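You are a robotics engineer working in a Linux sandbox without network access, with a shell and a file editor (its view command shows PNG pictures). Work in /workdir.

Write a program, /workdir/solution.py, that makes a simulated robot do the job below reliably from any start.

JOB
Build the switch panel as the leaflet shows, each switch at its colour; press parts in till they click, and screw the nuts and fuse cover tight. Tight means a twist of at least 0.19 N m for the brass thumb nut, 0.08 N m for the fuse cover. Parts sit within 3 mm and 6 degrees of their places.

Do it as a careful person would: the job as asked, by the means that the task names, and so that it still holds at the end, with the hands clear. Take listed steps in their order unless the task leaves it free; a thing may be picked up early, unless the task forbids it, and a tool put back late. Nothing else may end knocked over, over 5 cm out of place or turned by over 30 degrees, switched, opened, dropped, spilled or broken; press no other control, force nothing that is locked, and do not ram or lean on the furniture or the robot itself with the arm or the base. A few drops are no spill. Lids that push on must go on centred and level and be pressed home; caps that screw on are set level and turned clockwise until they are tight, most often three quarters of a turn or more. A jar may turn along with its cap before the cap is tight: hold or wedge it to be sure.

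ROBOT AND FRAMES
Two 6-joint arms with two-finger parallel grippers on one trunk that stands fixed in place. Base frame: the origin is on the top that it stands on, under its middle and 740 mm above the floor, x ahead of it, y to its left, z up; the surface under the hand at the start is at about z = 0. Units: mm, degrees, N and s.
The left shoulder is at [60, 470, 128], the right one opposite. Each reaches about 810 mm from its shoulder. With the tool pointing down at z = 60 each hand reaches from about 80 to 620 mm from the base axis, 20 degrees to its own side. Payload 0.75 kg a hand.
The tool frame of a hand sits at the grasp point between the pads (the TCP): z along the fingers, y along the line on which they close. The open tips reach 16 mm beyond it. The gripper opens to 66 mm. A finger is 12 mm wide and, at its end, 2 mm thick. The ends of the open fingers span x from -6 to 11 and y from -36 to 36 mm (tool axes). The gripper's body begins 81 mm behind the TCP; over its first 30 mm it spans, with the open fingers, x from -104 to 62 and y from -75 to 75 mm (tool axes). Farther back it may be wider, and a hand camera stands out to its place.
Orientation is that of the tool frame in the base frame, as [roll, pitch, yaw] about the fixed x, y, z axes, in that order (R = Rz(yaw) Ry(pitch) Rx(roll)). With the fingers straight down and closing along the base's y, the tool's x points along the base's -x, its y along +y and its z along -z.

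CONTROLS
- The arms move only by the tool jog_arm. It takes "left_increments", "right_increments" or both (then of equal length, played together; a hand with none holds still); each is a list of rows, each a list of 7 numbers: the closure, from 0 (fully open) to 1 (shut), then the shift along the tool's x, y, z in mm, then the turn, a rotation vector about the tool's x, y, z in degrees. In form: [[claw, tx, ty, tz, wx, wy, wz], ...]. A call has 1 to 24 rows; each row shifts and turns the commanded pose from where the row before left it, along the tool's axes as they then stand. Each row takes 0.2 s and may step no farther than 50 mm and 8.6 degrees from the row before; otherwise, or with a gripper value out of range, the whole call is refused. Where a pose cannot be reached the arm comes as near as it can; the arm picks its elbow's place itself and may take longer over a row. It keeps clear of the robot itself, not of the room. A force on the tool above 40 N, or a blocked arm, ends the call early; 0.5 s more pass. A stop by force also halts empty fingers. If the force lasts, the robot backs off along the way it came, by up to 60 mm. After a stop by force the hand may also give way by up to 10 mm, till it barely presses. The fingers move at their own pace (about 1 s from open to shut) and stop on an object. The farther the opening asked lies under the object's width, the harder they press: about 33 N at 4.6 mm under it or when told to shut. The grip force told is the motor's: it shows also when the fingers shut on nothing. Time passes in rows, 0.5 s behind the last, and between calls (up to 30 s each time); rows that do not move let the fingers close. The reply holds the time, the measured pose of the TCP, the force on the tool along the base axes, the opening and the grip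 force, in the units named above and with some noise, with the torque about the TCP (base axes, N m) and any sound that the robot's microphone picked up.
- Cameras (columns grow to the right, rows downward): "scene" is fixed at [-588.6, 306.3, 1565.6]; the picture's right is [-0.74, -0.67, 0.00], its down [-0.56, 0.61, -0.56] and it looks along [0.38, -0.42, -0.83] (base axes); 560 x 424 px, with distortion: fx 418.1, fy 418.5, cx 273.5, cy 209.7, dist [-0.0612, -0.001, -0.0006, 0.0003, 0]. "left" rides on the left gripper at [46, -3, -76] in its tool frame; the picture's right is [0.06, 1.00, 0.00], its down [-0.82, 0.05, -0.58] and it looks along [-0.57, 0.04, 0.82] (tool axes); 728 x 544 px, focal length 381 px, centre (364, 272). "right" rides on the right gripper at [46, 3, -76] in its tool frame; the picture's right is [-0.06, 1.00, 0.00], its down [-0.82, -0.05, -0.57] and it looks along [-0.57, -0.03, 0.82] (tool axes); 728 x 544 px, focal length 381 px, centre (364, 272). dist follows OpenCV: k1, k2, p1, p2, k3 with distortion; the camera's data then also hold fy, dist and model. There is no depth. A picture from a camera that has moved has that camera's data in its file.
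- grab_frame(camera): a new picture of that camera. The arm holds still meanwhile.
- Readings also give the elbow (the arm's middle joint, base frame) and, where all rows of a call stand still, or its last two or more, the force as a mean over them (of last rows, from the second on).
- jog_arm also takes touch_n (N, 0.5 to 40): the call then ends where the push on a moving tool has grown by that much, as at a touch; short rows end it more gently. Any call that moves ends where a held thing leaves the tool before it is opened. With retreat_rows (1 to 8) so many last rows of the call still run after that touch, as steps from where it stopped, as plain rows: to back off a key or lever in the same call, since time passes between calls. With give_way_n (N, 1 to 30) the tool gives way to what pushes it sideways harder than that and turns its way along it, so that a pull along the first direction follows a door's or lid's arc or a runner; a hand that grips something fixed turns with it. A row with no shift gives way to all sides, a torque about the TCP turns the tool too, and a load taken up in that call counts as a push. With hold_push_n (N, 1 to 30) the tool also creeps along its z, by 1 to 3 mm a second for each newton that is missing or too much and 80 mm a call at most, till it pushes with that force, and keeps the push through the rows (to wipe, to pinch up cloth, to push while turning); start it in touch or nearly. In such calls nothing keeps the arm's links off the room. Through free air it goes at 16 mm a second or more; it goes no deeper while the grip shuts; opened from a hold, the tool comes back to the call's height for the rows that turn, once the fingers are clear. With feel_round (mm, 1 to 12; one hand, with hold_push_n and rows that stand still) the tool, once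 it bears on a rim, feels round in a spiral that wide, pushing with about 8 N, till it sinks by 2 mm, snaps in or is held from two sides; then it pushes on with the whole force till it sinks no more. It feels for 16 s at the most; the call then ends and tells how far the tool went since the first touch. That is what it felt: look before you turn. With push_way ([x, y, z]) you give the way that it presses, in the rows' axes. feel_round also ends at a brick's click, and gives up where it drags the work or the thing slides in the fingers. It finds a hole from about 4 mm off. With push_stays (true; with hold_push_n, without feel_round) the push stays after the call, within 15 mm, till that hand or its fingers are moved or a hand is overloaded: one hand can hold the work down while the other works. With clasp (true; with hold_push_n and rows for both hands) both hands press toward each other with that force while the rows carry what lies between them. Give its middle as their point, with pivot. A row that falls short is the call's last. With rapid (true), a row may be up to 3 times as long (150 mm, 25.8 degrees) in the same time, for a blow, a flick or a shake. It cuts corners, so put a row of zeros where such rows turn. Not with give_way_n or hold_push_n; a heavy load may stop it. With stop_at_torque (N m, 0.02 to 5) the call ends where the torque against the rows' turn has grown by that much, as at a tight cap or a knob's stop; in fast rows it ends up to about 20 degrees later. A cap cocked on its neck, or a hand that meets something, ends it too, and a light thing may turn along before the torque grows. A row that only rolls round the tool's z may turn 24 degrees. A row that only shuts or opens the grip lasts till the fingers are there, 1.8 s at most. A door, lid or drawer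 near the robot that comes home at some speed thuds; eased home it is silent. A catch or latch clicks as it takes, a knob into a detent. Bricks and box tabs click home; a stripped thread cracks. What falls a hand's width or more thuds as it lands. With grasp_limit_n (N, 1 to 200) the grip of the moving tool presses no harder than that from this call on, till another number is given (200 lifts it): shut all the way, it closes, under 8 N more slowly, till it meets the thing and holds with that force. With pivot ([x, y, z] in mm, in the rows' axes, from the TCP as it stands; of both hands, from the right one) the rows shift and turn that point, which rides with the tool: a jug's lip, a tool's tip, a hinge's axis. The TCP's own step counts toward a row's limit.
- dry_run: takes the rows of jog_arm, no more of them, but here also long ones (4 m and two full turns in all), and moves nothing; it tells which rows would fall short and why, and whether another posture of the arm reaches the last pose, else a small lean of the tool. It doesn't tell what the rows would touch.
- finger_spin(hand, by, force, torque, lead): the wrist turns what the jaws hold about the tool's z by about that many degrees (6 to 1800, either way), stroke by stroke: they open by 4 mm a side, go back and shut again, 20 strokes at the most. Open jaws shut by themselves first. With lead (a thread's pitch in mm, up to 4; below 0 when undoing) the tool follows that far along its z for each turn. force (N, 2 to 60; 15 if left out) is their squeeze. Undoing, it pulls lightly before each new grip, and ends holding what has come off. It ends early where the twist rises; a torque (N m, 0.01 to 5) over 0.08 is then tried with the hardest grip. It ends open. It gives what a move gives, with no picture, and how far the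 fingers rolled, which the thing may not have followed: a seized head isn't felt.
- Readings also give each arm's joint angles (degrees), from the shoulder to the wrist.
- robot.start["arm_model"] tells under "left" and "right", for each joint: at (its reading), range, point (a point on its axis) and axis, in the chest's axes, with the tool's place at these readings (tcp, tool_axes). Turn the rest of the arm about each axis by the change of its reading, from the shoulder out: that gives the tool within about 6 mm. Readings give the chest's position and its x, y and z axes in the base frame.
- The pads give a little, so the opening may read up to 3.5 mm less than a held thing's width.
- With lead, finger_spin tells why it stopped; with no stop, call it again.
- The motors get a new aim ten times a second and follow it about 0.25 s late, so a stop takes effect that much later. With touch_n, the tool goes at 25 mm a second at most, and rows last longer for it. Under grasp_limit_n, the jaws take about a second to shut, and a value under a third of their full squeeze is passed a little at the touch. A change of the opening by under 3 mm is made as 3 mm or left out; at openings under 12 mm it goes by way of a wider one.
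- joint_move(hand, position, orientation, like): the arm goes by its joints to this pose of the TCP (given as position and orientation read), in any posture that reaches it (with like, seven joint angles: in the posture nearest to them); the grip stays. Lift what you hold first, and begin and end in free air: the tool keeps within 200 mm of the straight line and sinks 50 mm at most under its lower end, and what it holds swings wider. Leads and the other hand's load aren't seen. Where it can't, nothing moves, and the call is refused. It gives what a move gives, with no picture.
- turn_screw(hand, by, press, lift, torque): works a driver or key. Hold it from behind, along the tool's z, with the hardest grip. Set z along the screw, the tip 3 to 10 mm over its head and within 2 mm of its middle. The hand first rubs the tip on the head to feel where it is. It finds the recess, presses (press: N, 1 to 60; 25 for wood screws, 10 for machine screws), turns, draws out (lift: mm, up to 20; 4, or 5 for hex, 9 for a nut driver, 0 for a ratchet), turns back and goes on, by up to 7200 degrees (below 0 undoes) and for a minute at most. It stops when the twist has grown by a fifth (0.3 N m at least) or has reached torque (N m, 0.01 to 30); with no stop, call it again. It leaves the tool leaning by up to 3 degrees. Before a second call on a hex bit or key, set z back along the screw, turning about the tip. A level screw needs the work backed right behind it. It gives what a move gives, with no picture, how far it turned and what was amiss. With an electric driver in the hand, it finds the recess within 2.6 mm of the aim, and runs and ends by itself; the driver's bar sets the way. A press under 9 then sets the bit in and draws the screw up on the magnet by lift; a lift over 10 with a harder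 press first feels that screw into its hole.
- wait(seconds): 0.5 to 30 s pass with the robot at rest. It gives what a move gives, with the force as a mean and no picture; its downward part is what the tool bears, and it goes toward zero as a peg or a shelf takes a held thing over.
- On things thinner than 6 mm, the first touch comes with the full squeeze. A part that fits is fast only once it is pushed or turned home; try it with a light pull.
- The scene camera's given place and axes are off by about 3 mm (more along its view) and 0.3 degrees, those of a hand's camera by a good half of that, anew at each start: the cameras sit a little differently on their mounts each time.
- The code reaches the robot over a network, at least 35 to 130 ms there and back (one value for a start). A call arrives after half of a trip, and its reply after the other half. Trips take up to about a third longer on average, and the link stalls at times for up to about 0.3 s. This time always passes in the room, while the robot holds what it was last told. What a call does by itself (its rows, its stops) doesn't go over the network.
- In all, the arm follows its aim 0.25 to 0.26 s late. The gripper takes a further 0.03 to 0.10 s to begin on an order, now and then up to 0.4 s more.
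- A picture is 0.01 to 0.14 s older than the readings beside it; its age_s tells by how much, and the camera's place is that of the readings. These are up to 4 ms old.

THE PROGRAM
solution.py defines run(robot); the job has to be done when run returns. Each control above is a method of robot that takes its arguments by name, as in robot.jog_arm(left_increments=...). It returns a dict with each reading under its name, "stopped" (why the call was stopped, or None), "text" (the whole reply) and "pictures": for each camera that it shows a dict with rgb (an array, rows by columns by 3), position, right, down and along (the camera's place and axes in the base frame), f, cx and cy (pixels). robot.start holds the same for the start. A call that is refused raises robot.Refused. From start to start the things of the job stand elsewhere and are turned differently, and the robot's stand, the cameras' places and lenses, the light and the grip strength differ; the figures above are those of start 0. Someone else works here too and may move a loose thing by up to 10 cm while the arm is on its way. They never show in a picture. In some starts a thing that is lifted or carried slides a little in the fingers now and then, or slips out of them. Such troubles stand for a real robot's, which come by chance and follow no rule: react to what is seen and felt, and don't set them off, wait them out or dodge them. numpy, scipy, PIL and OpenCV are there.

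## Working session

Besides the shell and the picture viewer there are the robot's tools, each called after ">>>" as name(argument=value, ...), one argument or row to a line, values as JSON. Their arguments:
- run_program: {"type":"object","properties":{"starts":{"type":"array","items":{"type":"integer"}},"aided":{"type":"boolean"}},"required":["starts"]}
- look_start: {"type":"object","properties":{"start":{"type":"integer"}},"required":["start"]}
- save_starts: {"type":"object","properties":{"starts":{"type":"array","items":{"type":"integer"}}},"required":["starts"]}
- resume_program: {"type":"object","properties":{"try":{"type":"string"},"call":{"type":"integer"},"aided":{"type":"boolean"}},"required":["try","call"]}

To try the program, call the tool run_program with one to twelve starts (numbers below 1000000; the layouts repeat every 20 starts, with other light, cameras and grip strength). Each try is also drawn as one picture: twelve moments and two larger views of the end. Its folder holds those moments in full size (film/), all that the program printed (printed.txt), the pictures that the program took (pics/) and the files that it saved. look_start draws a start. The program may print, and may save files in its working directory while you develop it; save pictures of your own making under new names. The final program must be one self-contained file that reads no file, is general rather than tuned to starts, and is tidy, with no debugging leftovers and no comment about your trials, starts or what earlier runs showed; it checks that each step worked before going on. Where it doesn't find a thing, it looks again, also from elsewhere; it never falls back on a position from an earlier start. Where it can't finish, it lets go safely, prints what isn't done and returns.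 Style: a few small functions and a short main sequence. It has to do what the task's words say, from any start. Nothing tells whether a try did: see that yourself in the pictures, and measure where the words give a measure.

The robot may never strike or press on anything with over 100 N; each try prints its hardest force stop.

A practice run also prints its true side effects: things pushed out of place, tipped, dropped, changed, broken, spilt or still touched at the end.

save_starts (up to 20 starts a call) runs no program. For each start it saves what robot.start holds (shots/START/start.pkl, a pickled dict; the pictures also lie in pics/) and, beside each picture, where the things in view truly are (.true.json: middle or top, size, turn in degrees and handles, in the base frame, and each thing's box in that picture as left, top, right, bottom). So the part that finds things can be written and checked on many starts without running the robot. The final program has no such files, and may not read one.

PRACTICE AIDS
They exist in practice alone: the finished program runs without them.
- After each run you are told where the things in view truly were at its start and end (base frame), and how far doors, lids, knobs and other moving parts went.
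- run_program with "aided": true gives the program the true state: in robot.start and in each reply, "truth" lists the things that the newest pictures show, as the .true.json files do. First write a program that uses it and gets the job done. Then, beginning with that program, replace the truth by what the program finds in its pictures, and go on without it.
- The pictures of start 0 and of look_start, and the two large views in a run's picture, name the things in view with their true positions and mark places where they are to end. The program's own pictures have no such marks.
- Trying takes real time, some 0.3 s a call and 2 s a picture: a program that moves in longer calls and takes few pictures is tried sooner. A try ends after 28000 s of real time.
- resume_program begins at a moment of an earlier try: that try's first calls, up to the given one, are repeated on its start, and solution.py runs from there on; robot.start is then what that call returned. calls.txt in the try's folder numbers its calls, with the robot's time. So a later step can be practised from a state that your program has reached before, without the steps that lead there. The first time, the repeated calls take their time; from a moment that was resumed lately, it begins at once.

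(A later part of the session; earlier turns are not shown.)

```bash
cd /workdir && cat src/d_vision.py src/e_arm.py
```

```text
# ---------------------------------------------------------------- pictures

class View:
    """A hand camera's picture, its pose over the board and what the fingers leave free of it."""

    def __init__(self, picture, joints, mount, gap):
        self.image = cv2.GaussianBlur(picture["rgb"].astype(np.float32), (0, 0), 0.7)
        self.focal, self.centre = picture["f"], np.array([picture["cx"], picture["cy"]]) - 0.5
        self.joints, self.camera, self.maps = joints, mount, {}
        self.free = ~self.cover(finger_hulls(gap), 5)
        self.free[:4] = self.free[-4:] = self.free[:, :4] = self.free[:, -4:] = False

    def project(self, points):
        local = apply(inv(self.camera), points)
        return local[..., :2] / np.maximum(local[..., 2:], 1) * self.focal + self.centre

    def pixel(self, uv):
        rows, columns = self.image.shape[:2]
        return np.clip(uv[..., 1] + 0.5, 0, rows - 1).astype(int), np.clip(uv[..., 0] + 0.5, 0, columns - 1).astype(int)

    def cover(self, hulls, margin=0):
        """The pixels that convex solids cover."""
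        mask = np.zeros(self.image.shape[:2], np.uint8)
        for hull in hulls:
            cv2.fillConvexPoly(mask, cv2.convexHull(self.project(hull).round().astype(np.int32)), 1)
        return cv2.dilate(mask, np.ones((2 * margin + 1,) * 2)) > 0

    def shows(self, points, blockers=()):
        seen = self.free[self.pixel(self.project(points))]
        for thing in blockers:
            into = inv(thing.pose)
            seen[seen] = ~thing.shape.hides(apply(into, self.camera[:3, 3]), apply(into, points[seen]))
        return seen

    def edges(self, shape, pose, blockers=(), spacing=3):
        """The visible edge points of a shape: in space, in the picture, and their normals there."""
        eye = apply(inv(pose), self.camera[:3, 3])
        edges = shape.outline(eye)
        edges = edges[self.shows(apply(pose, edges[:, :3]), blockers)]
        edges = edges[~shape.hides(eye, edges[:, :3])]
        uv = self.project(apply(pose, edges[:, :3]))
        _, kept = np.unique(uv // spacing @ (1, 1000), return_index=True)
        along = unit(self.project(apply(pose, edges[kept, :3] + 0.1 * edges[kept, 3:])) - uv[kept])
        return apply(pose, edges[kept, :3]), uv[kept], along[:, ::-1] * (-1, 1)

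    def steps(self, uv, normals, reach):
        """Where the colour steps along each normal, and how clearly (0 to 1)."""
        offsets = np.arange(-reach - 2, reach + 3)
        lines = uv[:, None] + offsets[:, None] * normals[:, None]
        along = (normals[:, ::-1] * (1, -1))[:, None]
        profile = sum(cv2.remap(self.image, np.float32(lines + side * along), None, cv2.INTER_LINEAR,
                                borderMode=cv2.BORDER_REPLICATE) for side in (-1.5, 0, 1.5)) / 3
        slope = norm(profile[:, 2:] - profile[:, :-2])
        before, here, after = slope[:, :-2], slope[:, 1:-1], slope[:, 2:]
        places = offsets[2:-2] + np.clip(0.5 * (before - after) / np.minimum(before - 2 * here + after, -1e-6), -1, 1)
        contrast = (here / (0.07 * norm(profile[:, 2:-2]) + 5)) ** 2
        return places, (here >= before) * (here > after) * contrast / (contrast + 1)

    def edge_map(self, blur):
        """For eight directions of the normal: how much more edge lies near each pixel than around it."""
        if blur not in self.maps:
            level = np.log(cv2.GaussianBlur(self.image, (0, 0), 1) + 25)
            dx, dy = cv2.Sobel(level, -1, 1, 0), cv2.Sobel(level, -1, 0, 1)
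            xx, yy, xy = (np.einsum("ijk,ijk->ij", a, b) for a, b in ((dx, dx), (dy, dy), (dx, dy)))
            layers = []
            for turn in np.arange(8, dtype=np.float32) * np.pi / 4:
                edge = np.maximum((xx - yy) * np.cos(turn) + 2 * xy * np.sin(turn), 0) / (xx + yy + 0.1) * self.free
                around = cv2.blur(edge, (8 * blur + 1,) * 2)
                layers.append((cv2.GaussianBlur(edge, (0, 0), blur) - 0.6 * around) * self.free)
            self.maps[blur] = np.array(layers)
        return self.maps[blur]


def direction_index(normals):
    return np.round(np.arctan2(normals[..., 1], normals[..., 0]) / np.pi * 8).astype(int) % 8


class Fit:
    """Moves things together about a pivot until their edges lie on edges of the views."""

    def __init__(self, views, things, pivot, covariance, blockers=(), widths=(5, 2.5, 1.2), twist=np.zeros(6)):
        self.views, self.things, self.pivot, self.twist = views, things, frame(pivot), twist
        self.blockers = list(dict.fromkeys([*things, *blockers]))
        self.quality, self.count, self.information = 0, 0, np.zeros((6, 6))
        prior = np.linalg.inv(covariance)
        for width in widths:
            found = list(self.measure(int(2.5 * width + 2)))
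            if found:
                self.solve(*map(np.vstack, zip(*found)), width, prior)

    @property
    def motion(self):
        return nudged(self.pivot, self.twist) @ inv(self.pivot)

    @property
    def evidence(self):
        return (self.quality - 0.35) * self.count

    def measure(self, reach):
        for view, thing in itertools.product(self.views, self.things):
            others = [other.moved(self.motion) if other in self.things else other
                      for other in self.blockers if other is not thing]
            points, uv, normals = view.edges(thing.shape, self.motion @ thing.pose, others)
            if len(points):
                by_shift = np.array([((view.project(points + 0.01 * axis) - uv) * normals).sum(1) * 100
                                     for axis in (X, Y, Z)]).T
                by_turn = np.radians(np.cross(points - self.pivot[:3, 3] - self.twist[:3], by_shift))
                yield (np.c_[by_shift, by_turn], *view.steps(uv, normals, reach))

    def solve(self, slopes, places, clarity, width, prior):
        change = np.zeros(6)
        for _ in range(6):
            weights = clarity * np.exp(-0.5 * ((places - (slopes @ change)[:, None]) / width) ** 2)
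            total = weights.sum(1) + 1e-9
            trust = total / (total + 0.3) / (1.5 * width) ** 2
            self.information = slopes.T @ (slopes * trust[:, None])
            pull = slopes.T @ (trust * (weights * places).sum(1) / total) - prior @ self.twist
            change = np.linalg.solve(self.information + prior, pull)
        self.twist = self.twist + change
        self.quality, self.count = weights.max(1).mean(), len(slopes)


def spread(shift, turn):
    """Covariance of a twist from its standard deviations in mm and degrees."""
    return np.diag(np.r_[np.ones(3) * shift, np.ones(3) * turn] ** 2)


def wide_fit(view, things, pivot, covariance, seed):
    """A fit for when the things may lie far from where they are expected in the picture."""
    edges = np.vstack([np.c_[apply(thing.pose, thing.shape.edges[::13, :3]),
                             thing.shape.edges[::13, 3:] @ thing.pose[:3, :3].T] for thing in things])
    points, directions = np.float32(edges[:, :3] - pivot), edges[:, 3:]
    along = view.project(edges[:, :3] + directions) - view.project(edges[:, :3])
    layers = direction_index(along[:, ::-1] * (-1, 1))

    def score(twists):
        turns = np.float32(Rotation.from_rotvec(-twists[:, 3:], degrees=True).as_matrix())
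        uv = view.project(points @ turns + (pivot + twists[:, None, :3]))
        return view.edge_map(4)[(layers, *view.pixel(uv))].sum(1)

    random = np.random.default_rng(seed)
    twists = np.zeros((1, 6))
    for count, scale, kept in ((6000, 1, 100), (30, 0.25, 40), (50, 0.1, 12), (80, 0.04, 3)):
        twists = np.repeat(twists, count, 0)
        twists += scale * random.multivariate_normal(np.zeros(6), covariance, len(twists))
        scores = np.concatenate([score(batch) for batch in np.array_split(twists, 30)])
        twists = twists[np.argsort(-scores)[:kept]]
    fits = [Fit([view], things, pivot, covariance, widths=(8, 5, 3, 2, 1.2), twist=twist) for twist in twists]
    return max(fits, key=lambda fit: fit.evidence)


# ---------------------------------------------------------------- arms

class Trouble(Exception):
    """A step did not work out."""


class Chain:
    """The geometry of one arm, and its calibration against the board. Joint angles are in degrees."""

    def __init__(self, start, side):
        model = start["arm_model"][side]
        points = np.array(model["point"]) + start["chest position"]
        self.shoulder, self.sign = points[1], np.sign(model["axis"][0][2])
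        upper = points[3] - points[1]
        self.upper, self.fore = norm(upper), norm(points[5] - points[3])
        self.hand = norm(np.subtract(model["tcp"], model["point"][5]))
        outward = rot(Z * self.sign * model["at"][0]) @ X
        self.crank = np.degrees(np.arctan2(upper @ outward, upper[2])) - model["at"][1]
        self.limits = np.delete(model["range"], 2, 0) + (4.0, -4.0)
        self.limits[2, 0], self.limits[3], self.limits[4, 0] = self.crank + 8, (-110, 110), 10
        self.reported_mount = inv(self.read_pose(start, side)) @ self.camera_pose(start["pictures"][side])
        self.mount = self.reported_mount
        # The base's twist in the board frame, the joints' offsets and the twist of the camera on its mount.
        self.errors = np.r_[-X * WORK_DISTANCE, np.zeros(15)]
        self.doubt = np.diag(np.r_[60, 60, 5, 0.5, 0.5, 3, 1.5, 1, 1.5, 4, 4, 4, [0.5] * 3, [0.25] * 3] ** 2)

    @staticmethod
    def read_pose(reply, side):
        axes = Rotation.from_euler("xyz", reply[side + "_orientation"], degrees=True).as_matrix()
        return frame(reply[side + "_position"], axes)

    @staticmethod
    def camera_pose(picture):
        axes = np.transpose([picture["right"], picture["down"], picture["along"]])
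        return frame(picture["position"], Rotation.from_matrix(axes).as_matrix())

    def forward(self, joints):
        """The tool's pose as the robot reads it."""
        upper = rot(Z * self.sign * joints[0]) @ rot(Y * (joints[1] + self.crank))
        fore = upper @ rot(Y * (joints[2] - self.crank))
        hand = fore @ rot(Z * self.sign * joints[3]) @ rot(Y * joints[4]) @ rot(Z * self.sign * joints[5])
        return frame(self.shoulder + self.upper * upper[:, 2] + self.fore * fore[:, 2] + self.hand * hand[:, 2], hand)

    def inverse(self, pose):
        wrist = pose[:3, 3] - self.hand * pose[:3, 2] - self.shoulder
        bend = np.arccos(np.clip((wrist @ wrist - self.upper ** 2 - self.fore ** 2) / (2 * self.upper * self.fore), -1, 1))
        lean = np.arctan2(norm(wrist[:2]), wrist[2])
        lean -= np.arctan2(self.fore * np.sin(bend), self.upper + self.fore * np.cos(bend))
        bearing, lean, bend = np.degrees([np.arctan2(wrist[1], wrist[0]), lean, bend])
        hand = (rot(Z * bearing) @ rot(Y * (lean + bend))).T @ pose[:3, :3]
        roll, spin = np.degrees([np.arctan2(hand[1, 2], hand[0, 2]), np.arctan2(hand[2, 1], -hand[2, 0])])
        return np.array([self.sign * bearing, lean - self.crank, bend + self.crank,
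                         self.sign * roll, angle(hand[:, 2], Z), self.sign * spin])

    def tool_at(self, joints, errors=None):
        """The tool's true pose in the board frame."""
        errors = self.errors if errors is None else errors
        return nudged(frame(), errors[:6]) @ self.forward(joints + errors[6:12])

    def camera_at(self, joints, errors=None):
        errors = self.errors if errors is None else errors
        return self.tool_at(joints, errors) @ nudged(self.mount, errors[12:])

    def joints_for(self, pose):
        return self.inverse(inv(nudged(frame(), self.errors[:6])) @ pose) - self.errors[6:12]

    def leeway(self, pose):
        """By how many degrees the joints stay within their limits at this pose."""
        joints = self.joints_for(pose)
        return min((joints - self.limits[:, 0]).min(), (self.limits[:, 1] - joints).min())

    def jacobian(self, joints):
        pose = self.tool_at(joints)
        return np.array([twist_between(pose, self.tool_at(joints + 0.01 * axis)) * 100 for axis in np.eye(6)]).T

    @property
    def foot(self):
        return apply(nudged(frame(), self.errors[:6]), self.shoulder * (1, 1, 0))

    def find_mount(self, picture, gap):
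        """Correct the camera's place on the hand by where its picture shows the fingers."""
        view = View(picture, None, self.reported_mount, gap)
        view.free[4:-4, 4:-4] = True
        fingers = [Thing("fingers", finger_edges(gap), frame())]
        fits = [Fit([view], fingers, 16 * Z, spread(3, 0.01), widths=(8, 5, 3, 1.2), twist=np.r_[x, np.zeros(5)])
                for x in (-4, 0, 4)]
        self.mount = inv(max(fits, key=lambda fit: fit.quality).motion) @ self.reported_mount

    def calibrate(self, view, landmarks, blockers=()):
        """Place the view by the landmarks it shows, and refine the arm's errors with it (a Kalman step)."""
        view.camera = self.camera_at(view.joints)
        pivot = view.camera[:3, 3]
        slopes = np.array([twist_between(view.camera, self.camera_at(view.joints, self.errors + 0.01 * axis)) * -100
                           for axis in np.eye(18)]).T
        covariance = slopes @ self.doubt @ slopes.T + spread(0.2, 0.05)
        if np.trace(covariance[3:, 3:]) > 1 or np.trace(covariance[:3, :3]) > 25:
            fit = wide_fit(view, landmarks, pivot, covariance)
        else:
            fit = Fit([view], landmarks, pivot, covariance, blockers, (4, 2, 1.2))
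        if fit.quality < 0.42 or fit.count < 60:
            return fit
        gain = self.doubt @ slopes.T
        self.errors = self.errors + gain @ np.linalg.solve(covariance, fit.twist)
        self.doubt = self.doubt - gain @ np.linalg.solve(fit.information @ covariance + np.eye(6), fit.information) @ gain.T
        self.doubt = (self.doubt + self.doubt.T) / 2
        view.camera = inv(fit.motion) @ view.camera
        return fit
```

```bash
cd /workdir && cat src/f_motion.py src/g_bench.py src/i_handling.py
```

```text
class Arm(Chain):
    """Moves one arm, allowing for the friction and softness of its joints."""

    PLAY = np.array([0.37, 0.62, 0.5, 0.17, 0.15, 0.3])
    SAG = np.array([0, 0.9, 0.5, 0, 0, 0])
    STIFFNESS = np.array([3, 5.9, 5, 1.5, 1.45, 1])

    def __init__(self, robot, side):
        super().__init__(robot.start, side)
        self.robot, self.side, self.closure = robot, side, 0.0
        self.held, self.hold, self.clicks = None, None, 0
        self.note(robot.start)
        self.aim = self.joints
        self.find_mount(robot.start["pictures"][side], self.gap)

    @property
    def pose(self):
        return self.tool_at(self.joints)

    def note(self, reply):
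        self.reply, self.gap = reply, reply[self.side + "_finger_gap"]
        self.joints = self.inverse(self.read_pose(reply, self.side))
        self.load = reply[self.side + "_contact_force"][2]
        self.clicks += any(sound in reply["text"].partition("heard:")[2] for sound in ("snap", "click"))

    def jog(self, aims, **options):
        """Lead the motors through these joint angles."""
        poses = [self.forward(aim - self.SAG) for aim in [self.aim, *aims]]
        steps = [inv(a) @ b for a, b in zip(poses, poses[1:])]
        rows = [np.r_[self.closure, step[:3, 3], rotvec(step)].tolist() for step in steps]
        self.aim = aims[-1]
        for begin in range(0, len(rows), 24):
            self.note(self.robot.jog_arm(**{self.side + "_increments": rows[begin:begin + 24]}, **options))
            if self.reply["stopped"]:
                self.aim = self.joints + self.SAG
                raise Trouble(f"the {self.side} arm stopped: {self.reply['stopped']}")

    def follow(self, path, free=True):
        """Take the joints along a path, each motor leading its joint by its play. In free air, learn from the miss."""
        far = abs(np.array(path) - self.joints).max() > 8
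        goal, aims, driven = self.joints, [self.aim], np.zeros(6, bool)
        for joints in path:
            due = abs(joints - goal) > 0.06
            aims.append(np.where(due, joints + np.sign(joints - goal) * self.PLAY, aims[-1]))
            goal, driven = np.where(due, joints, goal), driven | due
        self.jog(aims[1:])
        self.aim = self.aim + free * (1 if far else 0.5) * driven * (self.joints - goal)

    def line(self, start, goal, step=25, ease=True):
        """Joint angles along a straight line, in steps of so many mm that get shorter toward the end."""
        twist = twist_between(start, goal)
        length = max(norm(twist[:3]), norm(twist[3:]) * step / 6, 0.01)
        left = [0.0]
        while left[-1] < length:
            left.append(left[-1] + (min(step, 1 + 1.2 * left[-1]) if ease else step))
        return [self.joints_for(nudged(start, twist * (1 - rest / left[-1]))) for rest in left[-2::-1]]

    def move(self, goal, step=25, free=True):
        self.follow(self.line(self.pose, goal, step), free)

    def settle(self, goal, within):
        """Bring the tool exactly over the goal; the wrist alone takes out the last millimetres."""
        for attempt in range(10):
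            miss = twist_between(self.pose, goal)
            if attempt and self.load > 9:
                return
            if norm(miss[:2]) > 3 or abs(miss[2]) > 1 + within or norm(miss[3:]) > 1 + within:
                self.move(goal)
            elif norm(miss[:2]) > within or abs(miss[5]) > within:
                self.follow([self.joints + self.wrist_step(miss[[0, 1, 5]])])
            else:
                return

    def wrist_step(self, step):
        """The change of the joints by which the wrist alone shifts the tool in x and y and turns it about z."""
        slopes = self.jacobian(self.joints)[[0, 1, 5], 3:]
        return np.r_[0, 0, 0, np.linalg.solve(slopes.T @ slopes + 0.01 * np.eye(3), slopes.T @ step)]

    def bear(self, pose, force):
        """The aim at which the tool, standing at this pose, presses straight down with that force."""
        joints = self.joints_for(pose)
        strain = -force * np.degrees(self.jacobian(joints)[2]) / 1000 / self.STIFFNESS
        return joints + strain + self.PLAY * np.tanh(strain / 0.1)

    def open(self, gap, **options):
        self.closure = float(np.clip(1 - gap / 66, 0, 1))
        self.jog([self.aim] * 2, **options)

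    def picture(self):
        picture = self.robot.grab_frame(camera=self.side)["pictures"][self.side]
        self.joints = self.inverse(self.camera_pose(picture) @ inv(self.reported_mount))
        return View(picture, self.joints, self.mount, self.gap)


# ---------------------------------------------------------------- the bench

# Where the left hand's camera looks in a survey (the right one's mirrors it): x, y, yaw, pitch and distance.
SURVEY = ((-20, 110, -30, 15, 340), (-20, 60, -80, 0, 250), (-30, 100, 10, -10, 220), (100, 70, -40, 20, 280),
          (90, 270, 0, 25, 300), (-40, 330, 20, 25, 300), (-150, 250, -80, 25, 300), (-150, 80, -70, 25, 280))


def pointing(position, yaw=0, pitch=0):
    """A tool pose with the fingers down, pitched so that the camera looks more steeply, and turned."""
    return frame(position, rot(Z * yaw) @ rot(Y * pitch) @ DOWN)


class Bench:
    """All that is known about the work, in the frame of the board: x ahead, y to the left, z up from the table."""

    def __init__(self, robot):
        self.arms = [Arm(robot, "left"), Arm(robot, "right")]
        self.board = Thing("board", board_shape(), frame())
        self.housing = Thing("housing", housing_shape(), frame((-65, 0, BOARD_TOP)))
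        self.parts = kit()
        self.fascia = next(part for part in self.parts if part.name == "fascia")
        self.fascia.pose = frame((50, 0, 37))
        self.busy = None

    def things(self, but=None):
        held = [arm.held for arm in self.arms]
        return [self.board, self.housing] + [
            part for part in self.parts if part.pose is not None and part is not but and part not in held]

    def landmarks(self):
        return [thing for thing in self.things() if thing in (self.board, self.housing, self.fascia)]

    def gaps(self, points, but=None):
        """The distances from the points to the table, the leaflet, the arms' feet and each thing."""
        x, _, z = points.T
        gaps = [z.min(), (0.9 * np.maximum(168 + 0.45 * z - x, z - 280)).min()]
        gaps += [np.maximum(norm((points - arm.foot)[:, :2]) - np.where(z < 30, 105, 75), z - 190).min()
                 for arm in self.arms]
        gaps.append((norm((points - (self.arms[0].foot + self.arms[1].foot) / 2)[:, :2]) - np.where(z < 45, 52, 38)).min())
        for thing in self.things(but):
            local = apply(inv(thing.pose), points)
            if thing in (self.board, self.housing, self.fascia) or norm(local).min() < 70:
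                gaps.append(thing.shape.distance(local[local[:, 2] < 70]))
        return np.array(gaps)

    def strain(self, arm, pose, gap, but=None):
        """How awkward a tool pose is; infinite where it is out of reach or the hand would touch something."""
        leeway, lean = arm.leeway(pose), angle(pose[:3, 2], -Z)
        if leeway < 0 or lean > 62:
            return np.inf
        gaps = self.gaps(apply(pose, hand_points(gap)), but)
        if gaps.min() < 0.5:
            return np.inf
        wrist = arm.joints_for(pose)[[3, 5]] / (60, 130)
        return (lean / 25) ** 2 + wrist @ wrist + 3 * np.exp(-leeway / 5) + 8 * np.exp(-gaps / 3).sum()

    def route(self, arm, goal, height):
        """Joint angles for going up to that height, across and down to the goal."""
        ends = (shifted(pose, Z * max(height - pose[2, 3], 0)) for pose in (arm.pose, goal))
        a, b = (arm.joints_for(pose).clip(*arm.limits.T) for pose in ends)
        across = np.linspace(a, b, 2 + int(abs(b - a) @ (1.6, 1.3, 1.3, 0.8, 0.8, 0.8) / 7))
        return [*arm.line(arm.pose, arm.tool_at(a), ease=False), *across[1:], *arm.line(arm.tool_at(b), goal)]

    def travel(self, arm, goal):
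        """Take the tool to the goal over all that stands on the table, with the other arm out of the way."""
        if self.busy not in (None, arm):
            self.park(self.busy)
        self.busy = arm
        body = hand_points(arm.gap)
        if arm.held:
            body = np.vstack([body, *(apply(arm.hold, hull) for hull in arm.held.shape.hulls())])
        needed = min(20, *(self.gaps(apply(pose, body)).min() - 2 for pose in (arm.pose, goal)))
        for height in (0, 110, 135, 160, 200, 250):
            path = self.route(arm, goal, height)
            if all(self.gaps(apply(arm.tool_at(joints), body)).min() > needed for joints in path):
                break
        arm.follow(path)

    def park(self, arm):
        self.travel(arm, pointing(arm.foot + (240, 0, 260)))
        self.busy = None

    def look(self, arm):
        """A picture from the arm's camera, placed by the board and what stands on it."""
        view, things = arm.picture(), self.things()
        if arm.held:
            things.append(Thing("load", arm.held.shape, arm.pose @ arm.hold))
        view.fit = arm.calibrate(view, self.landmarks(), things)
        return view

    def look_at(self, arm, point, yaw, pitch, distance):
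        """Look at a point from that side and distance, or less steeply where the arm cannot do that."""
        for less in (0, 10, 20, 30, 45):
            pose = pointing(point, yaw, pitch - less) @ frame(-apply(arm.mount, Z * distance))
            if arm.leeway(pose) > 2 and self.gaps(apply(pose, hand_points(66))).min() > 18:
                self.travel(arm, pose)
                return [self.look(arm)]
        return []

    def survey(self, arm):
        """Pictures of the arm's half of the table. They calibrate the arm, too."""
        side, views = 1 if arm.side == "left" else -1, []
        for x, y, yaw, pitch, distance in SURVEY:
            views += self.look_at(arm, (x, side * y, BOARD_TOP), side * yaw, pitch, distance)
        arm.doubt = np.diag(np.r_[[0.5] * 12, [0.25] * 3, [0.06] * 3])
        for view in views * 2:
            arm.calibrate(view, self.landmarks(), self.things())
        return views


# ---------------------------------------------------------------- choosing a grip

PAD = np.array([3.0, 0, 11])
TIP = np.array([3.0, 0, 16])


class Grip:
    """One way for an arm to hold a part: the tool at this yaw and pitch in the part's frame."""

    def __init__(self, arm, part, yaw, pitch):
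        self.arm, self.part, self.pitch, self.width = arm, part, pitch, part.size[0 if yaw % 180 else 1]
        corner = 5 * (abs(np.cos(np.radians(pitch))) + abs(np.sin(np.radians(pitch))))
        height = part.grip + corner if abs(pitch) < 90 else part.corners[:, 2].max() - 2 - corner
        aside = np.sign(pitch) * max(corner + 1 - self.width / 2, 0) * (abs(pitch) > 25)
        self.pose = pointing(rot(Z * yaw) @ (aside, 0, height), yaw, pitch) @ frame(-PAD)

    def opening(self, room):
        return min(self.width + room, 66)

    def strain(self, bench, pose, room):
        return bench.strain(self.arm, pose @ self.pose, self.opening(room), self.part)


def possible_grips(bench, part):
    """The best ways to take the part where it lies, for each arm and pitch, with their strain."""
    pitches = range(-50, 51, 10) if part.pose[2, 2] > -0.35 else (-140, -130, -120, -100, 100, 120, 130, 140)
    found = []
    for arm, pitch in itertools.product(bench.arms, pitches):
        grips = [Grip(arm, part, yaw, pitch) for yaw in range(0, 360, 15 if part.round else 90)]
        found += sorted(((grip.strain(bench, part.pose, 12), grip) for grip in grips), key=first)[:1 if part.round else 4]
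    return sorted((pair for pair in found if pair[0] < np.inf), key=first)


def best_move(bench, grips, goal, turns, lift=0):
    """The grip, and the turn of the goal about the upright, that strain least: (strain, grip, goal)."""
    best = np.inf, None, None
    for (taking, grip), turn in itertools.product(grips, turns):
        if taking < best[0]:
            pose = nudged(goal, np.r_[0, 0, 0, 0, 0, turn])
            best = min(best, (taking + grip.strain(bench, shifted(pose, Z * lift), 7), grip, pose), key=first)
    return best


def seating_move(bench, part, grips):
    across = X if part is bench.fascia else Y
    grips = [(strain + (grip.pitch / 15) ** 2, grip) for strain, grip in grips
             if (part.round or abs(grip.pose[:3, 1] @ across) > 0.9) and abs(grip.pitch) <= part.lean]
    turns = range(0, 360, 15) if part.round else (0,) if part is bench.fascia else (0, 180)
    return best_move(bench, sorted(grips, key=first), bench.housing.pose @ part.seat, turns, 6)


def staging_move(bench, part, grips):
    """A move to a free place on the board that brings the part nearer to upright and in reach of its seat's arm."""
    axes = np.eye(3) if part.pose[2, 2] > -0.35 else rot(Y * 90)
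    seat = (bench.housing.pose @ part.seat)[:3, 3]
    arms = [min(bench.arms, key=lambda arm: norm(arm.foot - seat)), *(grip.arm for _, grip in grips[:1])]
    around = np.array([rot(Z * turn) @ (radius, 0, z) for turn in range(0, 360, 30)
                       for radius, z in ((12, 19), (30, 19), (45, 30), (65, 48), (90, 65))])
    spots = [spot for spot in grid(range(-135, 110, 15), range(-300, 301, 20), (0,))
             if all(arm.leeway(pointing(spot + Z * 70)) > 2 for arm in arms)]
    spots.sort(key=lambda spot: np.exp(-bench.gaps(around + spot, part).clip(-4) / 2).sum() + norm(spot - seat) / 3000)
    foot = Z * (BOARD_TOP - (part.corners @ axes[2]).min())
    moves = [best_move(bench, grips, frame(spot + foot, axes), range(0, 360, 15)) for spot in spots[:4]]
    return min([(np.inf, None, None), *moves], key=first)


def choose_move(bench, part):
    """How to take the part, and where to: its seat if that can be done, else a place on the way."""
    grips = possible_grips(bench, part)
    for plan in (seating_move, staging_move):
        _, grip, goal = plan(bench, part, grips)
        if grip:
            return grip, goal, plan is seating_move
    raise Trouble(f"no way to take the {part.name}")
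```

```bash
cd /workdir && for f in load vw dbg x2 x5 x6 x7 t_wide t_mount; do echo "=== $f"; cat dev/$f.py; done; cat lg; cat mont.py; ls runs | tail -20; ls shots | head -30
```

```text
=== load
import os
os.environ['OPENBLAS_NUM_THREADS']='1';os.environ['OMP_NUM_THREADS']='1'
import glob,pickle,sys,time
for f in sorted(glob.glob('/workdir/src/*.py')): exec(compile(open(f).read(),f,'exec'))
np.set_printoptions(suppress=True,linewidth=200,precision=2);cv2.setNumThreads(1)
def overlay(view,things,sc=1,box=None,blockers=None):
    im=cv2.resize(view.image[...,::-1].astype(np.uint8),None,fx=sc,fy=sc,interpolation=cv2.INTER_CUBIC)
    for t in things:
        for u,v in (view.edges(t.shape,t.pose,[o for o in (things if blockers is None else blockers) if o is not t])[1]+.5)*sc: im[int(v),int(u)]=(0,255,0)
    if box is not None:
        u,v=(view.project(np.array(box[0]))+.5)*sc; im=cv2.getRectSubPix(im,(box[1],box[1]),(float(u),float(v)))
    return np.ascontiguousarray(im[::-1,::-1])
def sheet(T,cols,f='/workdir/pics/m.png'):
    T=list(T)
    while len(T)%cols:T.append(T[0]*0)
    cv2.imwrite(f,np.vstack([np.hstack(T[i:i+cols]) for i in range(0,len(T),cols)]))
=== vw
# usage: vw.py RUN cols scale idx[@x,y,z,size | @size] ...   (overlay of the model on saved views; idx with leading n = no overlay)
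exec(open('/workdir/dev/load.py').read())
def shapes(): return {**{p.name:p.shape for p in kit()},'board':board_shape(),'housing':housing_shape()}
def load(run,pick=lambda i,d:True):
    out={};SH=shapes();F=sorted((f for f in glob.glob(f'/workdir/runs/{run}/pics/*.png') if '/000_' not in f),key=lambda f:int(f.split('/')[-1].split('_')[0]))
    for i,d in enumerate(pickle.load(open(f'/workdir/runs/{run}/views.pkl','rb'))):
        if not pick(i,d): continue
        v=View(dict(rgb=cv2.imread(F[i])[...,::-1],f=d['f'],cx=364,cy=272),d['joints'],d['mount'],d['gap']);v.__dict__.update(d);v.n=i
        v.things=[Thing(n,SH[n],p) for n,p in d['things']];out[i]=v
    return out
class FakeRobot:
    def __init__(s,st): s.start=pickle.load(open(f'/workdir/shots/{st%20}/start.pkl','rb'))
def fake_bench(run,v):
    B=Bench(FakeRobot(int(run.split('start')[1])))
    for a,e in zip(B.arms,v.errors): a.errors=e
    return B
if __name__=='__main__':
    I=[int(a.split('@')[0].lstrip('n')) for a in sys.argv[4:]];V=load(sys.argv[1],lambda i,d:i in I);T=[]
    for a in sys.argv[4:]:
        i,_,b=a.partition('@');v=V[int(i.lstrip('n'))];box=None
        if b:
            b=b.split(',')
            box=([float(x) for x in b[:3]] if len(b)==4 else apply(v.tool,(0,0,15)),int(b[-1]))
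        im=overlay(v,[] if i[0]=='n' else v.things,float(sys.argv[3]),box);cv2.putText(im,i+v.tag,(3,12),0,.45,(0,255,255),1);T.append(im)
    sheet(T,int(sys.argv[2]))
=== dbg

import pickle,time,os
np.set_printoptions(suppress=True,linewidth=200,precision=2);cv2.setNumThreads(1)
def log(*a): print(*a,file=open('log.txt','a'))
TR={};VIEWS=[]
_note=Arm.note
def note(s,r):
    _note(s,r)
    x=[l[:110] for l in r['text'].split('\n') if not l.startswith(('left','right','chest','t:','stops so'))]
    if x: log('   TEXT',r['t'],x)
Arm.note=note
class Rob:
    def __init__(s,r): s.r=r;s.truth=r.start.get('truth')
    def __getattr__(s,k): return getattr(s.r,k)
    def grab_frame(s,**k): r=s.r.grab_frame(**k);s.truth=r.get('truth');return r
_look=Bench.look
TAG=['']
def look(B,arm):
    v=_look(B,arm);v.n=len(VIEWS)
    VIEWS.append(dict(tag=TAG[0],side=arm.side,camera=v.camera,mount=arm.mount,gap=arm.gap,joints=v.joints,f=v.focal,tool=arm.pose,truth=arm.robot.truth,errors=[a.errors for a in B.arms],things=[(t.name,t.pose) for t in B.things()]+([(arm.held.name,arm.pose@arm.hold)] if arm.held else [])))
    log('  look',v.n,TAG[0],'t',arm.reply['t'],'q %.2f n %d'%(v.fit.quality,v.fit.count),v.fit.twist);return v
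Bench.look=look
_cal=Chain.calibrate
def cal(s,v,*a,**k):
    f=_cal(s,v,*a,**k);v.fit=f
    if hasattr(v,'n'): VIEWS[v.n]['camera']=v.camera
    return f
Chain.calibrate=cal
def dump(): pickle.dump(VIEWS,open('views.pkl','wb'))
=== x2

import pickle,time
def log(*a): print(*a,file=open('log.txt','a'))
TR={};VIEWS=[]
_note=Arm.note
def note(s,r):
    _note(s,r)
    x=[l for l in r['text'].split('\n') if not l.startswith(('left','right','chest','t:','stops so'))]
    if x: log('   TEXT',r['t'],x)
Arm.note=note
def upd(r):
    T={}
    for t in r.get('truth') or []: T.setdefault(t['name'],[]).append(t)
    for n,ts in T.items():
        TR[n]=ts+[o for o in TR.get(n,[]) if 'nut' in n and len(ts)<2 and norm(np.subtract(o['centre'],ts[0]['centre']))>10][:1]
NAMES={'terminal block':'terminal block','dimmer':'dimmer unit','LED driver':'led driver','fascia':'plywood fascia','left nut':'brass thumb nut','right nut':'brass thumb nut','knob':'dimmer knob','outlet':'round outlet','fuse':'fuse','fuse cover':'fuse cover',**{c+' switch':c+' snap-in switch' for c in('red','green','blue')}}
def true_pose(p,k=0):
    b=np.array(TR['switch panel board'][0]['centre'])*(1,1,0);t=TR[NAMES[p.name]][k]
    return frame((*(np.array(t['centre'])-b)[:2],t['foot_top_z'][0]),rot(Z*(t['yaw']+90)))
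def grasp(part,yaw,pitch): return pointing((0,0,part.waist),yaw,pitch)@frame((-3,0,part.reach-16))
def best(B,arm,part,pose,pitch,gap,lift=0):
    c=[(B.strain(arm,shifted(pose@grasp(part,y,pitch),Z*lift),gap,part),y) for y in range(0,360,15 if part.round else 180)]
    return min(c)
def run(robot):
    np.set_printoptions(suppress=True,linewidth=200,precision=2);cv2.setNumThreads(1)
    gf=robot.grab_frame
    class R:
        def __getattr__(s,k): return getattr(robot,k)
        def grab_frame(s,**k): r=gf(**k);upd(r);return r
    upd(robot.start)
    B=Bench(R())
    try: work(B)
    finally: pickle.dump(VIEWS,open('views.pkl','wb'))
def look(B,arm,tag=''):
    v=B.look(arm);d=dict(v.__dict__);d['maps']={};d['image']=v.image.round().astype(np.uint8);d.pop('fit')
    VIEWS.append((tag,d,arm.pose,[(t.name,t.pose) for t in B.things()]+([(arm.held.name,arm.pose@arm.hold)] if arm.held else [])))
    log('  look',len(VIEWS)-1,tag,'q %.2f n %d'%(v.fit.quality,v.fit.count),v.fit.twist);return v
def st(arm,goal,tag): log('  ',tag,arm.reply['t'],-twist_between(arm.pose,goal),arm.reply[arm.side+'_contact_force'],arm.reply[arm.side+'_moment'],arm.gap)
def work(B):
    for arm in B.arms: B.park(arm)
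    for arm,sg in zip(B.arms,(1,-1)):
        if sg<0: arm.errors[:3]=B.arms[0].errors[:3]
        D=arm.doubt.copy();V=[]
        for P in (pointing((-60,sg*150,240),-sg*30,15),pointing((-60,sg*260,260),0,25),pointing((-40,sg*100,160),-sg*80,0),pointing((-80,sg*120,130),0,-15),pointing((-100,sg*240,200),0,30)):
            B.travel(arm,P);V.append(look(B,arm,'survey'))
        arm.doubt=np.minimum(D,.5)
        for v in V: arm.calibrate(v,B.things())
        log(arm.errors)
    for p in B.parts:
        if p is not B.fascia: p.pose=true_pose(p,-(p.name=='right nut'))
    for p in B.parts:
        try: one(B,p)
        except Trouble as e:
            log('TROUBLE',e);a=B.busy;a.open(a.gap+8);a.held=None;a.move(shifted(a.pose,60*Z))
    B.park(B.busy)
def one(B,p):
    seat=B.housing.pose@p.seat;C=[]
    for arm in B.arms:
        for pitch in ((0,) if p.torque else range(-30,31,10)):
            a,b=best(B,arm,p,p.pose,pitch,min(66,p.width+14)),best(B,arm,p,seat,pitch,p.width+6,5)
            C.append((a[0]+b[0],pitch,a[1],b[1],arm))
    c,pitch,y0,y1,arm=min(C,key=lambda c:c[0]);log('==',p.name,arm.side,c,pitch,y0,y1)
    if c==np.inf: return
    B.travel(arm,shifted(p.pose@grasp(p,y0,pitch),Z*45));arm.open(66)
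    v=look(B,arm,'hover '+p.name)
    if p is not B.fascia:
        tp=min((true_pose(p,k) for k in range(len(TR[NAMES[p.name]]))),key=lambda t:norm(t[:3,3]-p.pose[:3,3]))
        if norm(tp[:3,3]-p.pose[:3,3])>5: p.pose=tp;log('moved');return one(B,p)
    f=Fit([v],[p],p.pose[:3,3],spread((2,2,.3),(.1,.1,3)),B.things());p.pose=f.motion@p.pose;log('  fit',f.quality,f.twist)
    arm.open(p.width+14);G=p.pose@grasp(p,y0,pitch)
    arm.settle(shifted(G,Z*25),1);arm.move(G,10);arm.settle(G,.5);st(arm,G,'at grasp');arm.open(0);st(arm,G,'shut')
    arm.held=p;arm.hold=inv(arm.pose)@p.pose;arm.hold[1,3]=0
    look(B,arm,'shut '+p.name)
    arm.move(shifted(G,Z*40),10);st(arm,G,'lifted')
    target=seat@frame(axes=rot(Z*(y1-y0)))
    top=max(p.entry,35 if p.seat[2,3]<10 else 0)
    B.travel(arm,shifted(target,Z*(top+25))@inv(arm.hold))
    for h in (top+8,top+3):
        arm.settle(shifted(target,Z*h)@inv(arm.hold),.5)
        v=look(B,arm,'held '+p.name);R6=np.kron(np.eye(2),arm.pose[:3,:3])
        t=Thing('x',p.shape,arm.pose@arm.hold)
        f=Fit([v],[t],apply(t.pose,Z*p.waist),R6@spread((1,.5,.5),(.5,2,.5))@R6.T);log('  inhand',f.quality,R6.T@f.twist)
        arm.hold=inv(arm.pose)@f.motion@t.pose
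    T=target@inv(arm.hold)
    arm.settle(shifted(T,Z*(top+2)),.3);st(arm,T,'aligned')
    if top>p.entry: arm.move(shifted(T,Z*6),3);st(arm,T,'in');arm.settle(shifted(T,Z*6),.4)
    z=p.entry+2
    while z>-4:
        z-=3;arm.move(shifted(T,Z*z),1.5);st(arm,T,'down %.0f'%z)
        if arm.pose[2,3]-T[2,3]>z+2.2: break
    for F in (6,12,20) if not p.torque else (6,):
        P=shifted(T,Z*(arm.pose[2,3]-T[2,3]));arm.jog(np.linspace(arm.aim,arm.bear(P,F),4)[1:]);st(arm,T,'press %d'%F)
    look(B,arm,'pressed '+p.name);log('  truth',TR[NAMES[p.name]])
    if p.torque:
        for k in range(3):
            arm.note(arm.robot.finger_spin(hand=arm.side,by=720,force=20,torque=p.torque*1.3,lead=1));st(arm,T,'spun');look(B,arm,'spun');log('  truth',TR[NAMES[p.name]])
            if 'tight' in arm.reply['text'] or arm.reply['stopped']: break
        arm.aim=arm.joints
    else:
        arm.jog(np.linspace(arm.aim,arm.joints,4)[1:])
    arm.open(p.width+7);arm.held=None;p.pose=target
    arm.move(shifted(arm.pose,Z*(top+15)),8);look(B,arm,'released '+p.name);log('  truth',TR[NAMES[p.name]])
    if p.round and not p.torque:
        arm.open(0);H=max(t[4] for t in p.shape.tubes)
        P=frame(apply(target,Z*H),T[:3,:3])@frame((-3,0,-16));arm.settle(shifted(P,Z*15));arm.move(shifted(P,Z*1),2);st(arm,P,'on top')
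        for F in (6,12,18,24,30):
            Q=shifted(P,Z*(arm.pose[2,3]-P[2,3]));arm.jog(np.linspace(arm.aim,arm.bear(Q,F),4)[1:]);st(arm,P,'press %d'%F)
        arm.jog(np.linspace(arm.aim,arm.joints,4)[1:]);arm.move(shifted(P,Z*30));arm.open(50);look(B,arm,'done '+p.name);log('  truth',TR[NAMES[p.name]])
=== x5
def lower(arm,T):
    z=arm.pose[2,3]-T[2,3]
    while True:
        z-=3;arm.move(shifted(T,Z*z),1.5,False);left=arm.pose[2,3]-T[2,3];st(arm,T,'down %.0f'%z)
        if (left>z+1.5 and arm.load>4) or z<-12: return left
def feel(arm,T,left,yaw):
    base=arm.bear(shifted(T,Z*left),4)
    for r in (1,2,3,4):
        t=np.linspace(0,2*np.pi,18)
        arm.jog([base+arm.wrist_step(((r+a/6.3-.5)*np.cos(a),(r+a/6.3-.5)*np.sin(a),yaw*r*np.sin(3*a))) for a in t]);st(arm,T,'feel %d'%r)
        if arm.pose[2,3]-T[2,3]<left-1.5: return True
def press(arm,P,forces):
    n=arm.clicks
    for F in forces:
        Q=shifted(P,Z*(arm.pose[2,3]-P[2,3]));arm.jog(np.linspace(arm.aim,arm.bear(Q,F),4)[1:]);st(arm,P,'press %d'%F)
        if arm.clicks>n: break
    arm.jog(np.linspace(arm.aim,arm.joints,4)[1:]);st(arm,P,'relaxed')
def tr(B,arm,p,tag): look(B,arm,tag+' '+p.name);log('  truth',TR[NAMES[p.name]])
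def one(B,p):
    t0=time.time();g,target,seated=choose_move(B,p);arm=g.arm;log('==',p.name,arm.side,g.pitch,seated,target[:3,3],'%.1fs'%(time.time()-t0))
    B.travel(arm,shifted(p.pose@g.pose,Z*45));arm.open(66)
    v=look(B,arm,'hover '+p.name)
    if p is not B.fascia:
        tp=min((true_pose(p,k) for k in range(len(TR[NAMES[p.name]]))),key=lambda t:norm(t[:3,3]-p.pose[:3,3]))
        if norm(tp[:3,3]-p.pose[:3,3])>3: p.pose=tp;log('moved');return one(B,p)
    f=Fit([v],[p],p.pose[:3,3],spread((2,2,.3),(.1,.1,3)),B.things());p.pose=f.motion@p.pose;log('  fit',f.quality,f.twist)
    arm.open(g.opening(12));G=p.pose@g.pose
    arm.settle(shifted(G,Z*25),1);arm.move(G,10);arm.settle(G,.7);arm.open(0);st(arm,G,'shut')
    arm.held=p;arm.hold=inv(arm.pose)@p.pose;arm.hold[1,3]=0
    arm.move(shifted(G,Z*40),10)
    top=max(p.entry,32 if p.seat[2,3]<10 else 0)*seated
    B.travel(arm,shifted(target,Z*(top+20))@inv(arm.hold))
    if not seated:
        arm.move(shifted(target,Z*4)@inv(arm.hold),4);lower(arm,target@inv(arm.hold));arm.open(g.opening(7));arm.held=None;p.pose=target;arm.move(shifted(arm.pose,Z*40),8);return one(B,p)
    for h in (top+8,top+4):
        arm.settle(shifted(target,Z*h)@inv(arm.hold),1)
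        v=look(B,arm,'held '+p.name);R6=np.kron(np.eye(2),arm.pose[:3,:3])
        t=Thing('x',p.shape,arm.pose@arm.hold)
        P=[B.housing]+[q for q in B.parts if q.fitted]
        f=Fit([v],P,B.housing.pose[:3,3],spread((1,1,.001),(.001,.001,.4)),[t]);log('  panel',f.quality,f.twist[[0,1,5]])
        for q in P: q.pose=f.motion@q.pose
        target=f.motion@target
        f=Fit([v],[t],apply(arm.pose,PAD),R6@spread((1,.5,.5),(.5,1.5,.5))@R6.T);log('  inhand',f.quality,R6.T@f.twist)
        arm.hold=inv(arm.pose)@f.motion@t.pose
    T=target@inv(arm.hold)
    arm.settle(shifted(T,Z*(top+3)),.4);st(arm,T,'aligned')
    if top>p.entry: arm.move(shifted(T,Z*9),3);st(arm,T,'in')
    for k in range(3):
        left=lower(arm,T)
        if left<min(p.entry-2,5) or not feel(arm,T,left,0 if p.round else .4): break
    tr(B,arm,p,'lowered')
    if p.torque:
        screw(B,arm,p,target)
    else:
        arm.jog(np.linspace(arm.aim,arm.joints,4)[1:])
    arm.open(g.opening(7));arm.held=None;p.pose=target;p.fitted=True
    arm.move(shifted(arm.pose,Z*25),8);tr(B,arm,p,'released')
    if p.pressed:
        arm.open(p.pressed[0])
        P=frame(apply(target,Z*p.pressed[1]),T[:3,:3])@frame(-TIP);arm.settle(shifted(P,Z*8),.7);lower(arm,P)
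        press(arm,P,(8,14,20,26,31));arm.move(shifted(P,Z*(top+20)));arm.open(50);tr(B,arm,p,'done')
=== x6
def screw(B,arm,p,target):
    arm.jog(np.linspace(arm.aim,arm.joints,3)[1:]);z=5 if 'nut' in p.name else 3;pitch=.7 if 'nut' in p.name else 1.5;E6=np.eye(6)[5]*arm.sign
    def regrip(q6,lim):
        arm.open(34);P=pointing(target[:3,3]+Z*(max(z,0)+p.grip+16));q=arm.joints_for(P);q[5]=q6*arm.sign
        n=int(abs(q[5]-arm.joints[5])/22)+2;arm.jog(np.linspace(arm.aim,arm.aim+np.eye(6)[5]*(q[5]-arm.joints[5]),n)[1:]);P=arm.tool_at(q);arm.settle(P,.7);arm.open(0,grasp_limit_n=lim);st(arm,P,'gripped');return P
    for k in range(14):
        P=regrip(-160,10)
        try: arm.jog([arm.aim+E6*20*i for i in range(1,17)],stop_at_torque=.08)
        except Trouble as e: log(e,arm.joints[5]);break
        finally: st(arm,P,'turned')
        z-=pitch*320/360
    tr(B,arm,p,'run down')
    P=regrip(-30,200);q0=arm.joints[5];a0=arm.aim[5]
    for k in range(45):
        arm.jog([arm.aim+E6*(.5 if k<12 else 1 if k<25 else 2)]*3);log('  tw %.1f %.1f'%((arm.aim[5]-a0)*arm.sign,(arm.joints[5]-q0)*arm.sign),arm.reply[arm.side+'_moment'][2],arm.reply[arm.side+'_gripper_force'])
        if k%11==0: tr(B,arm,p,'tw')
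    arm.jog([arm.joints])
_one=one
def one(B,p):
    if p.name in('fascia','right nut','fuse cover','fuse'): _one(B,p)
=== x7
def run(robot):
    R=Rob(robot);B=Bench(R);TAG[0]='survey'
    for a in B.arms: B.park(a)
    B.survey(B.arms[0]);B.arms[1].errors[:3]=B.arms[0].errors[:3];B.survey(B.arms[1])
    T={}
    for v in VIEWS:
        for t in v['truth']: T[(t['name'],*(np.array(t['centre'][:2])//1 if 'nut' in t['name'] else ()))]=t
    b=np.array(T[('switch panel board',)]['centre'])*(1,1,0)
    for t in sorted(T.values(),key=lambda t:t['centre'][1]):
        if t['name'].split()[-1] in('driver','unit','block','nut','knob','cover'):
            c=t['centre']-b;c[2]=22;arm=min(B.arms,key=lambda a:norm(a.foot-c));d=c-arm.foot;TAG[0]=t['name']
            for y,p in((-55,0),(0,25),(55,0)): B.look_at(arm,c,np.degrees(np.arctan2(d[1],d[0]))+y,p,195)
    dump()
=== t_wide
__name__='x';exec(open('/workdir/dev/vw.py').read())
for run in sorted(r[5:] for r in glob.glob('runs/013*')):
    V=load(run,lambda i,d:i in(0,8))
    for v in V.values():
        B=Bench(FakeRobot(int(run.split('start')[1])));A=B.arms[v.side=='right'];A.mount=v.mount
        v.camera=A.camera_at(v.joints)
        sl=np.array([twist_between(v.camera,A.camera_at(v.joints,A.errors+.01*a))*-100 for a in np.eye(18)]).T;C=sl@A.doubt@sl.T+spread(.2,.05)
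        t=time.time();F=[wide_fit(v,B.landmarks(),v.camera[:3,3],C,s) for s in range(4)];f=max(F,key=lambda f:f.quality)
        print(run,v.side,[round(float(f.quality),2) for f in F],'%.1fs'%((time.time()-t)/4),f.twist,'%.1f'%np.sqrt(f.twist@np.linalg.solve(C,f.twist)))
E=np.array([e for r in glob.glob('runs/013*') for k,e in enumerate(pickle.load(open(r+'/views.pkl','rb'))[-1]['errors']) if k or '32' not in r])
print(E.mean(0));print(E.std(0))
=== t_mount
__name__='x';exec(open('/workdir/dev/vw.py').read())
import copy
for run in sorted(r[5:] for r in glob.glob('runs/013*')):
    V=load(run,lambda i,d:i<16);E=pickle.load(open(f'runs/{run}/views.pkl','rb'))[-1]['errors']
    for k,h in enumerate(('left','right')):
        W=[v for v in V.values() if v.side==h];F=[Thing('f',finger_edges(65.9),frame())]
        for v in W: v.camera=v.mount;v.free[4:-4,4:-4]=True
        T=np.array([Fit([v],F,16*Z,spread(3,.01),widths=(5,3,1.2)).twist[:3] for v in W]);f=Fit(W,F,16*Z,spread(3,.01),widths=(5,3,1.2))
        print(run,h,W[0].mount[:3,3],f.twist[:3],T.std(0),'%.2f'%f.quality,E[k][12:])
#!/bin/bash
grep -v "joints allow a turn about the tool's z of: [^,]*,[^,]*$" runs/$1/log.txt | sed -e 's/  */ /g' -e 's/"[a-z]* joints allow[^"]*", //' -e "s/'name.*'centre'//; s/'size': [^]]*], //"
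import sys,cv2,numpy as np
# usage: mont.py out cols scale rot files...
out,cols,sc,rot=sys.argv[1],int(sys.argv[2]),float(sys.argv[3]),int(sys.argv[4])
ims=[]
for f in sys.argv[5:]:
    crop=None
    if '@' in f: f,c=f.split('@');crop=[int(x) for x in c.split(',')]
    im=cv2.imread(f)
    if crop: im=im[crop[1]:crop[3],crop[0]:crop[2]]
    if rot: im=im[::-1,::-1]
    im=cv2.resize(im,None,fx=sc,fy=sc,interpolation=cv2.INTER_CUBIC if sc>1 else cv2.INTER_AREA)
    cv2.putText(im,f.split('/')[-1][:-4],(3,12),0,.45,(0,255,255),1)
    ims.append(im)
H=max(i.shape[0] for i in ims);W=max(i.shape[1] for i in ims)
ims=[cv2.copyMakeBorder(i,0,H-i.shape[0],0,W-i.shape[1],0) for i in ims]
while len(ims)%cols: ims.append(np.zeros_like(ims[0]))
cv2.imwrite(out,np.vstack([np.hstack(ims[i:i+cols]) for i in range(0,len(ims),cols)]))
005_start15
006_start16
007_start0
007_start15
008_start15
009_start15
010_start15
011_start15
011_start16
012_start15
013_start21
013_start22
013_start23
013_start24
013_start28
013_start30
013_start32
013_start34
013_start37
013_start6
0
1
10
11
12
13
14
15
16
17
18
19
2
3
4
5
6
7
8
9
```

View /workdir/start0/pics/000_scene.png

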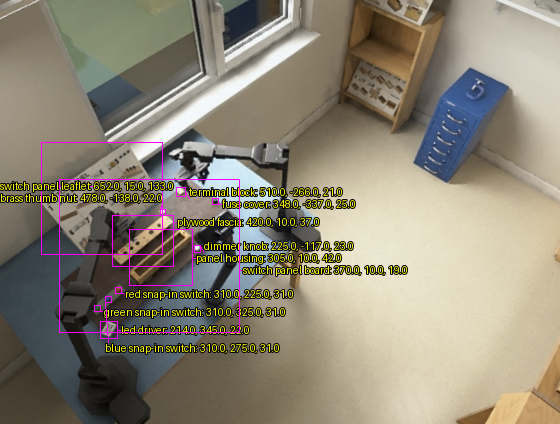

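```bash
cd /workdir && python dev/vw.py 013_start21 4 0.6 n0 n1 n2 n3 n4 n5 n6 n7 n8 n9 n10 n11 n12 n13 n14 n15
```

```text
(no output)
```

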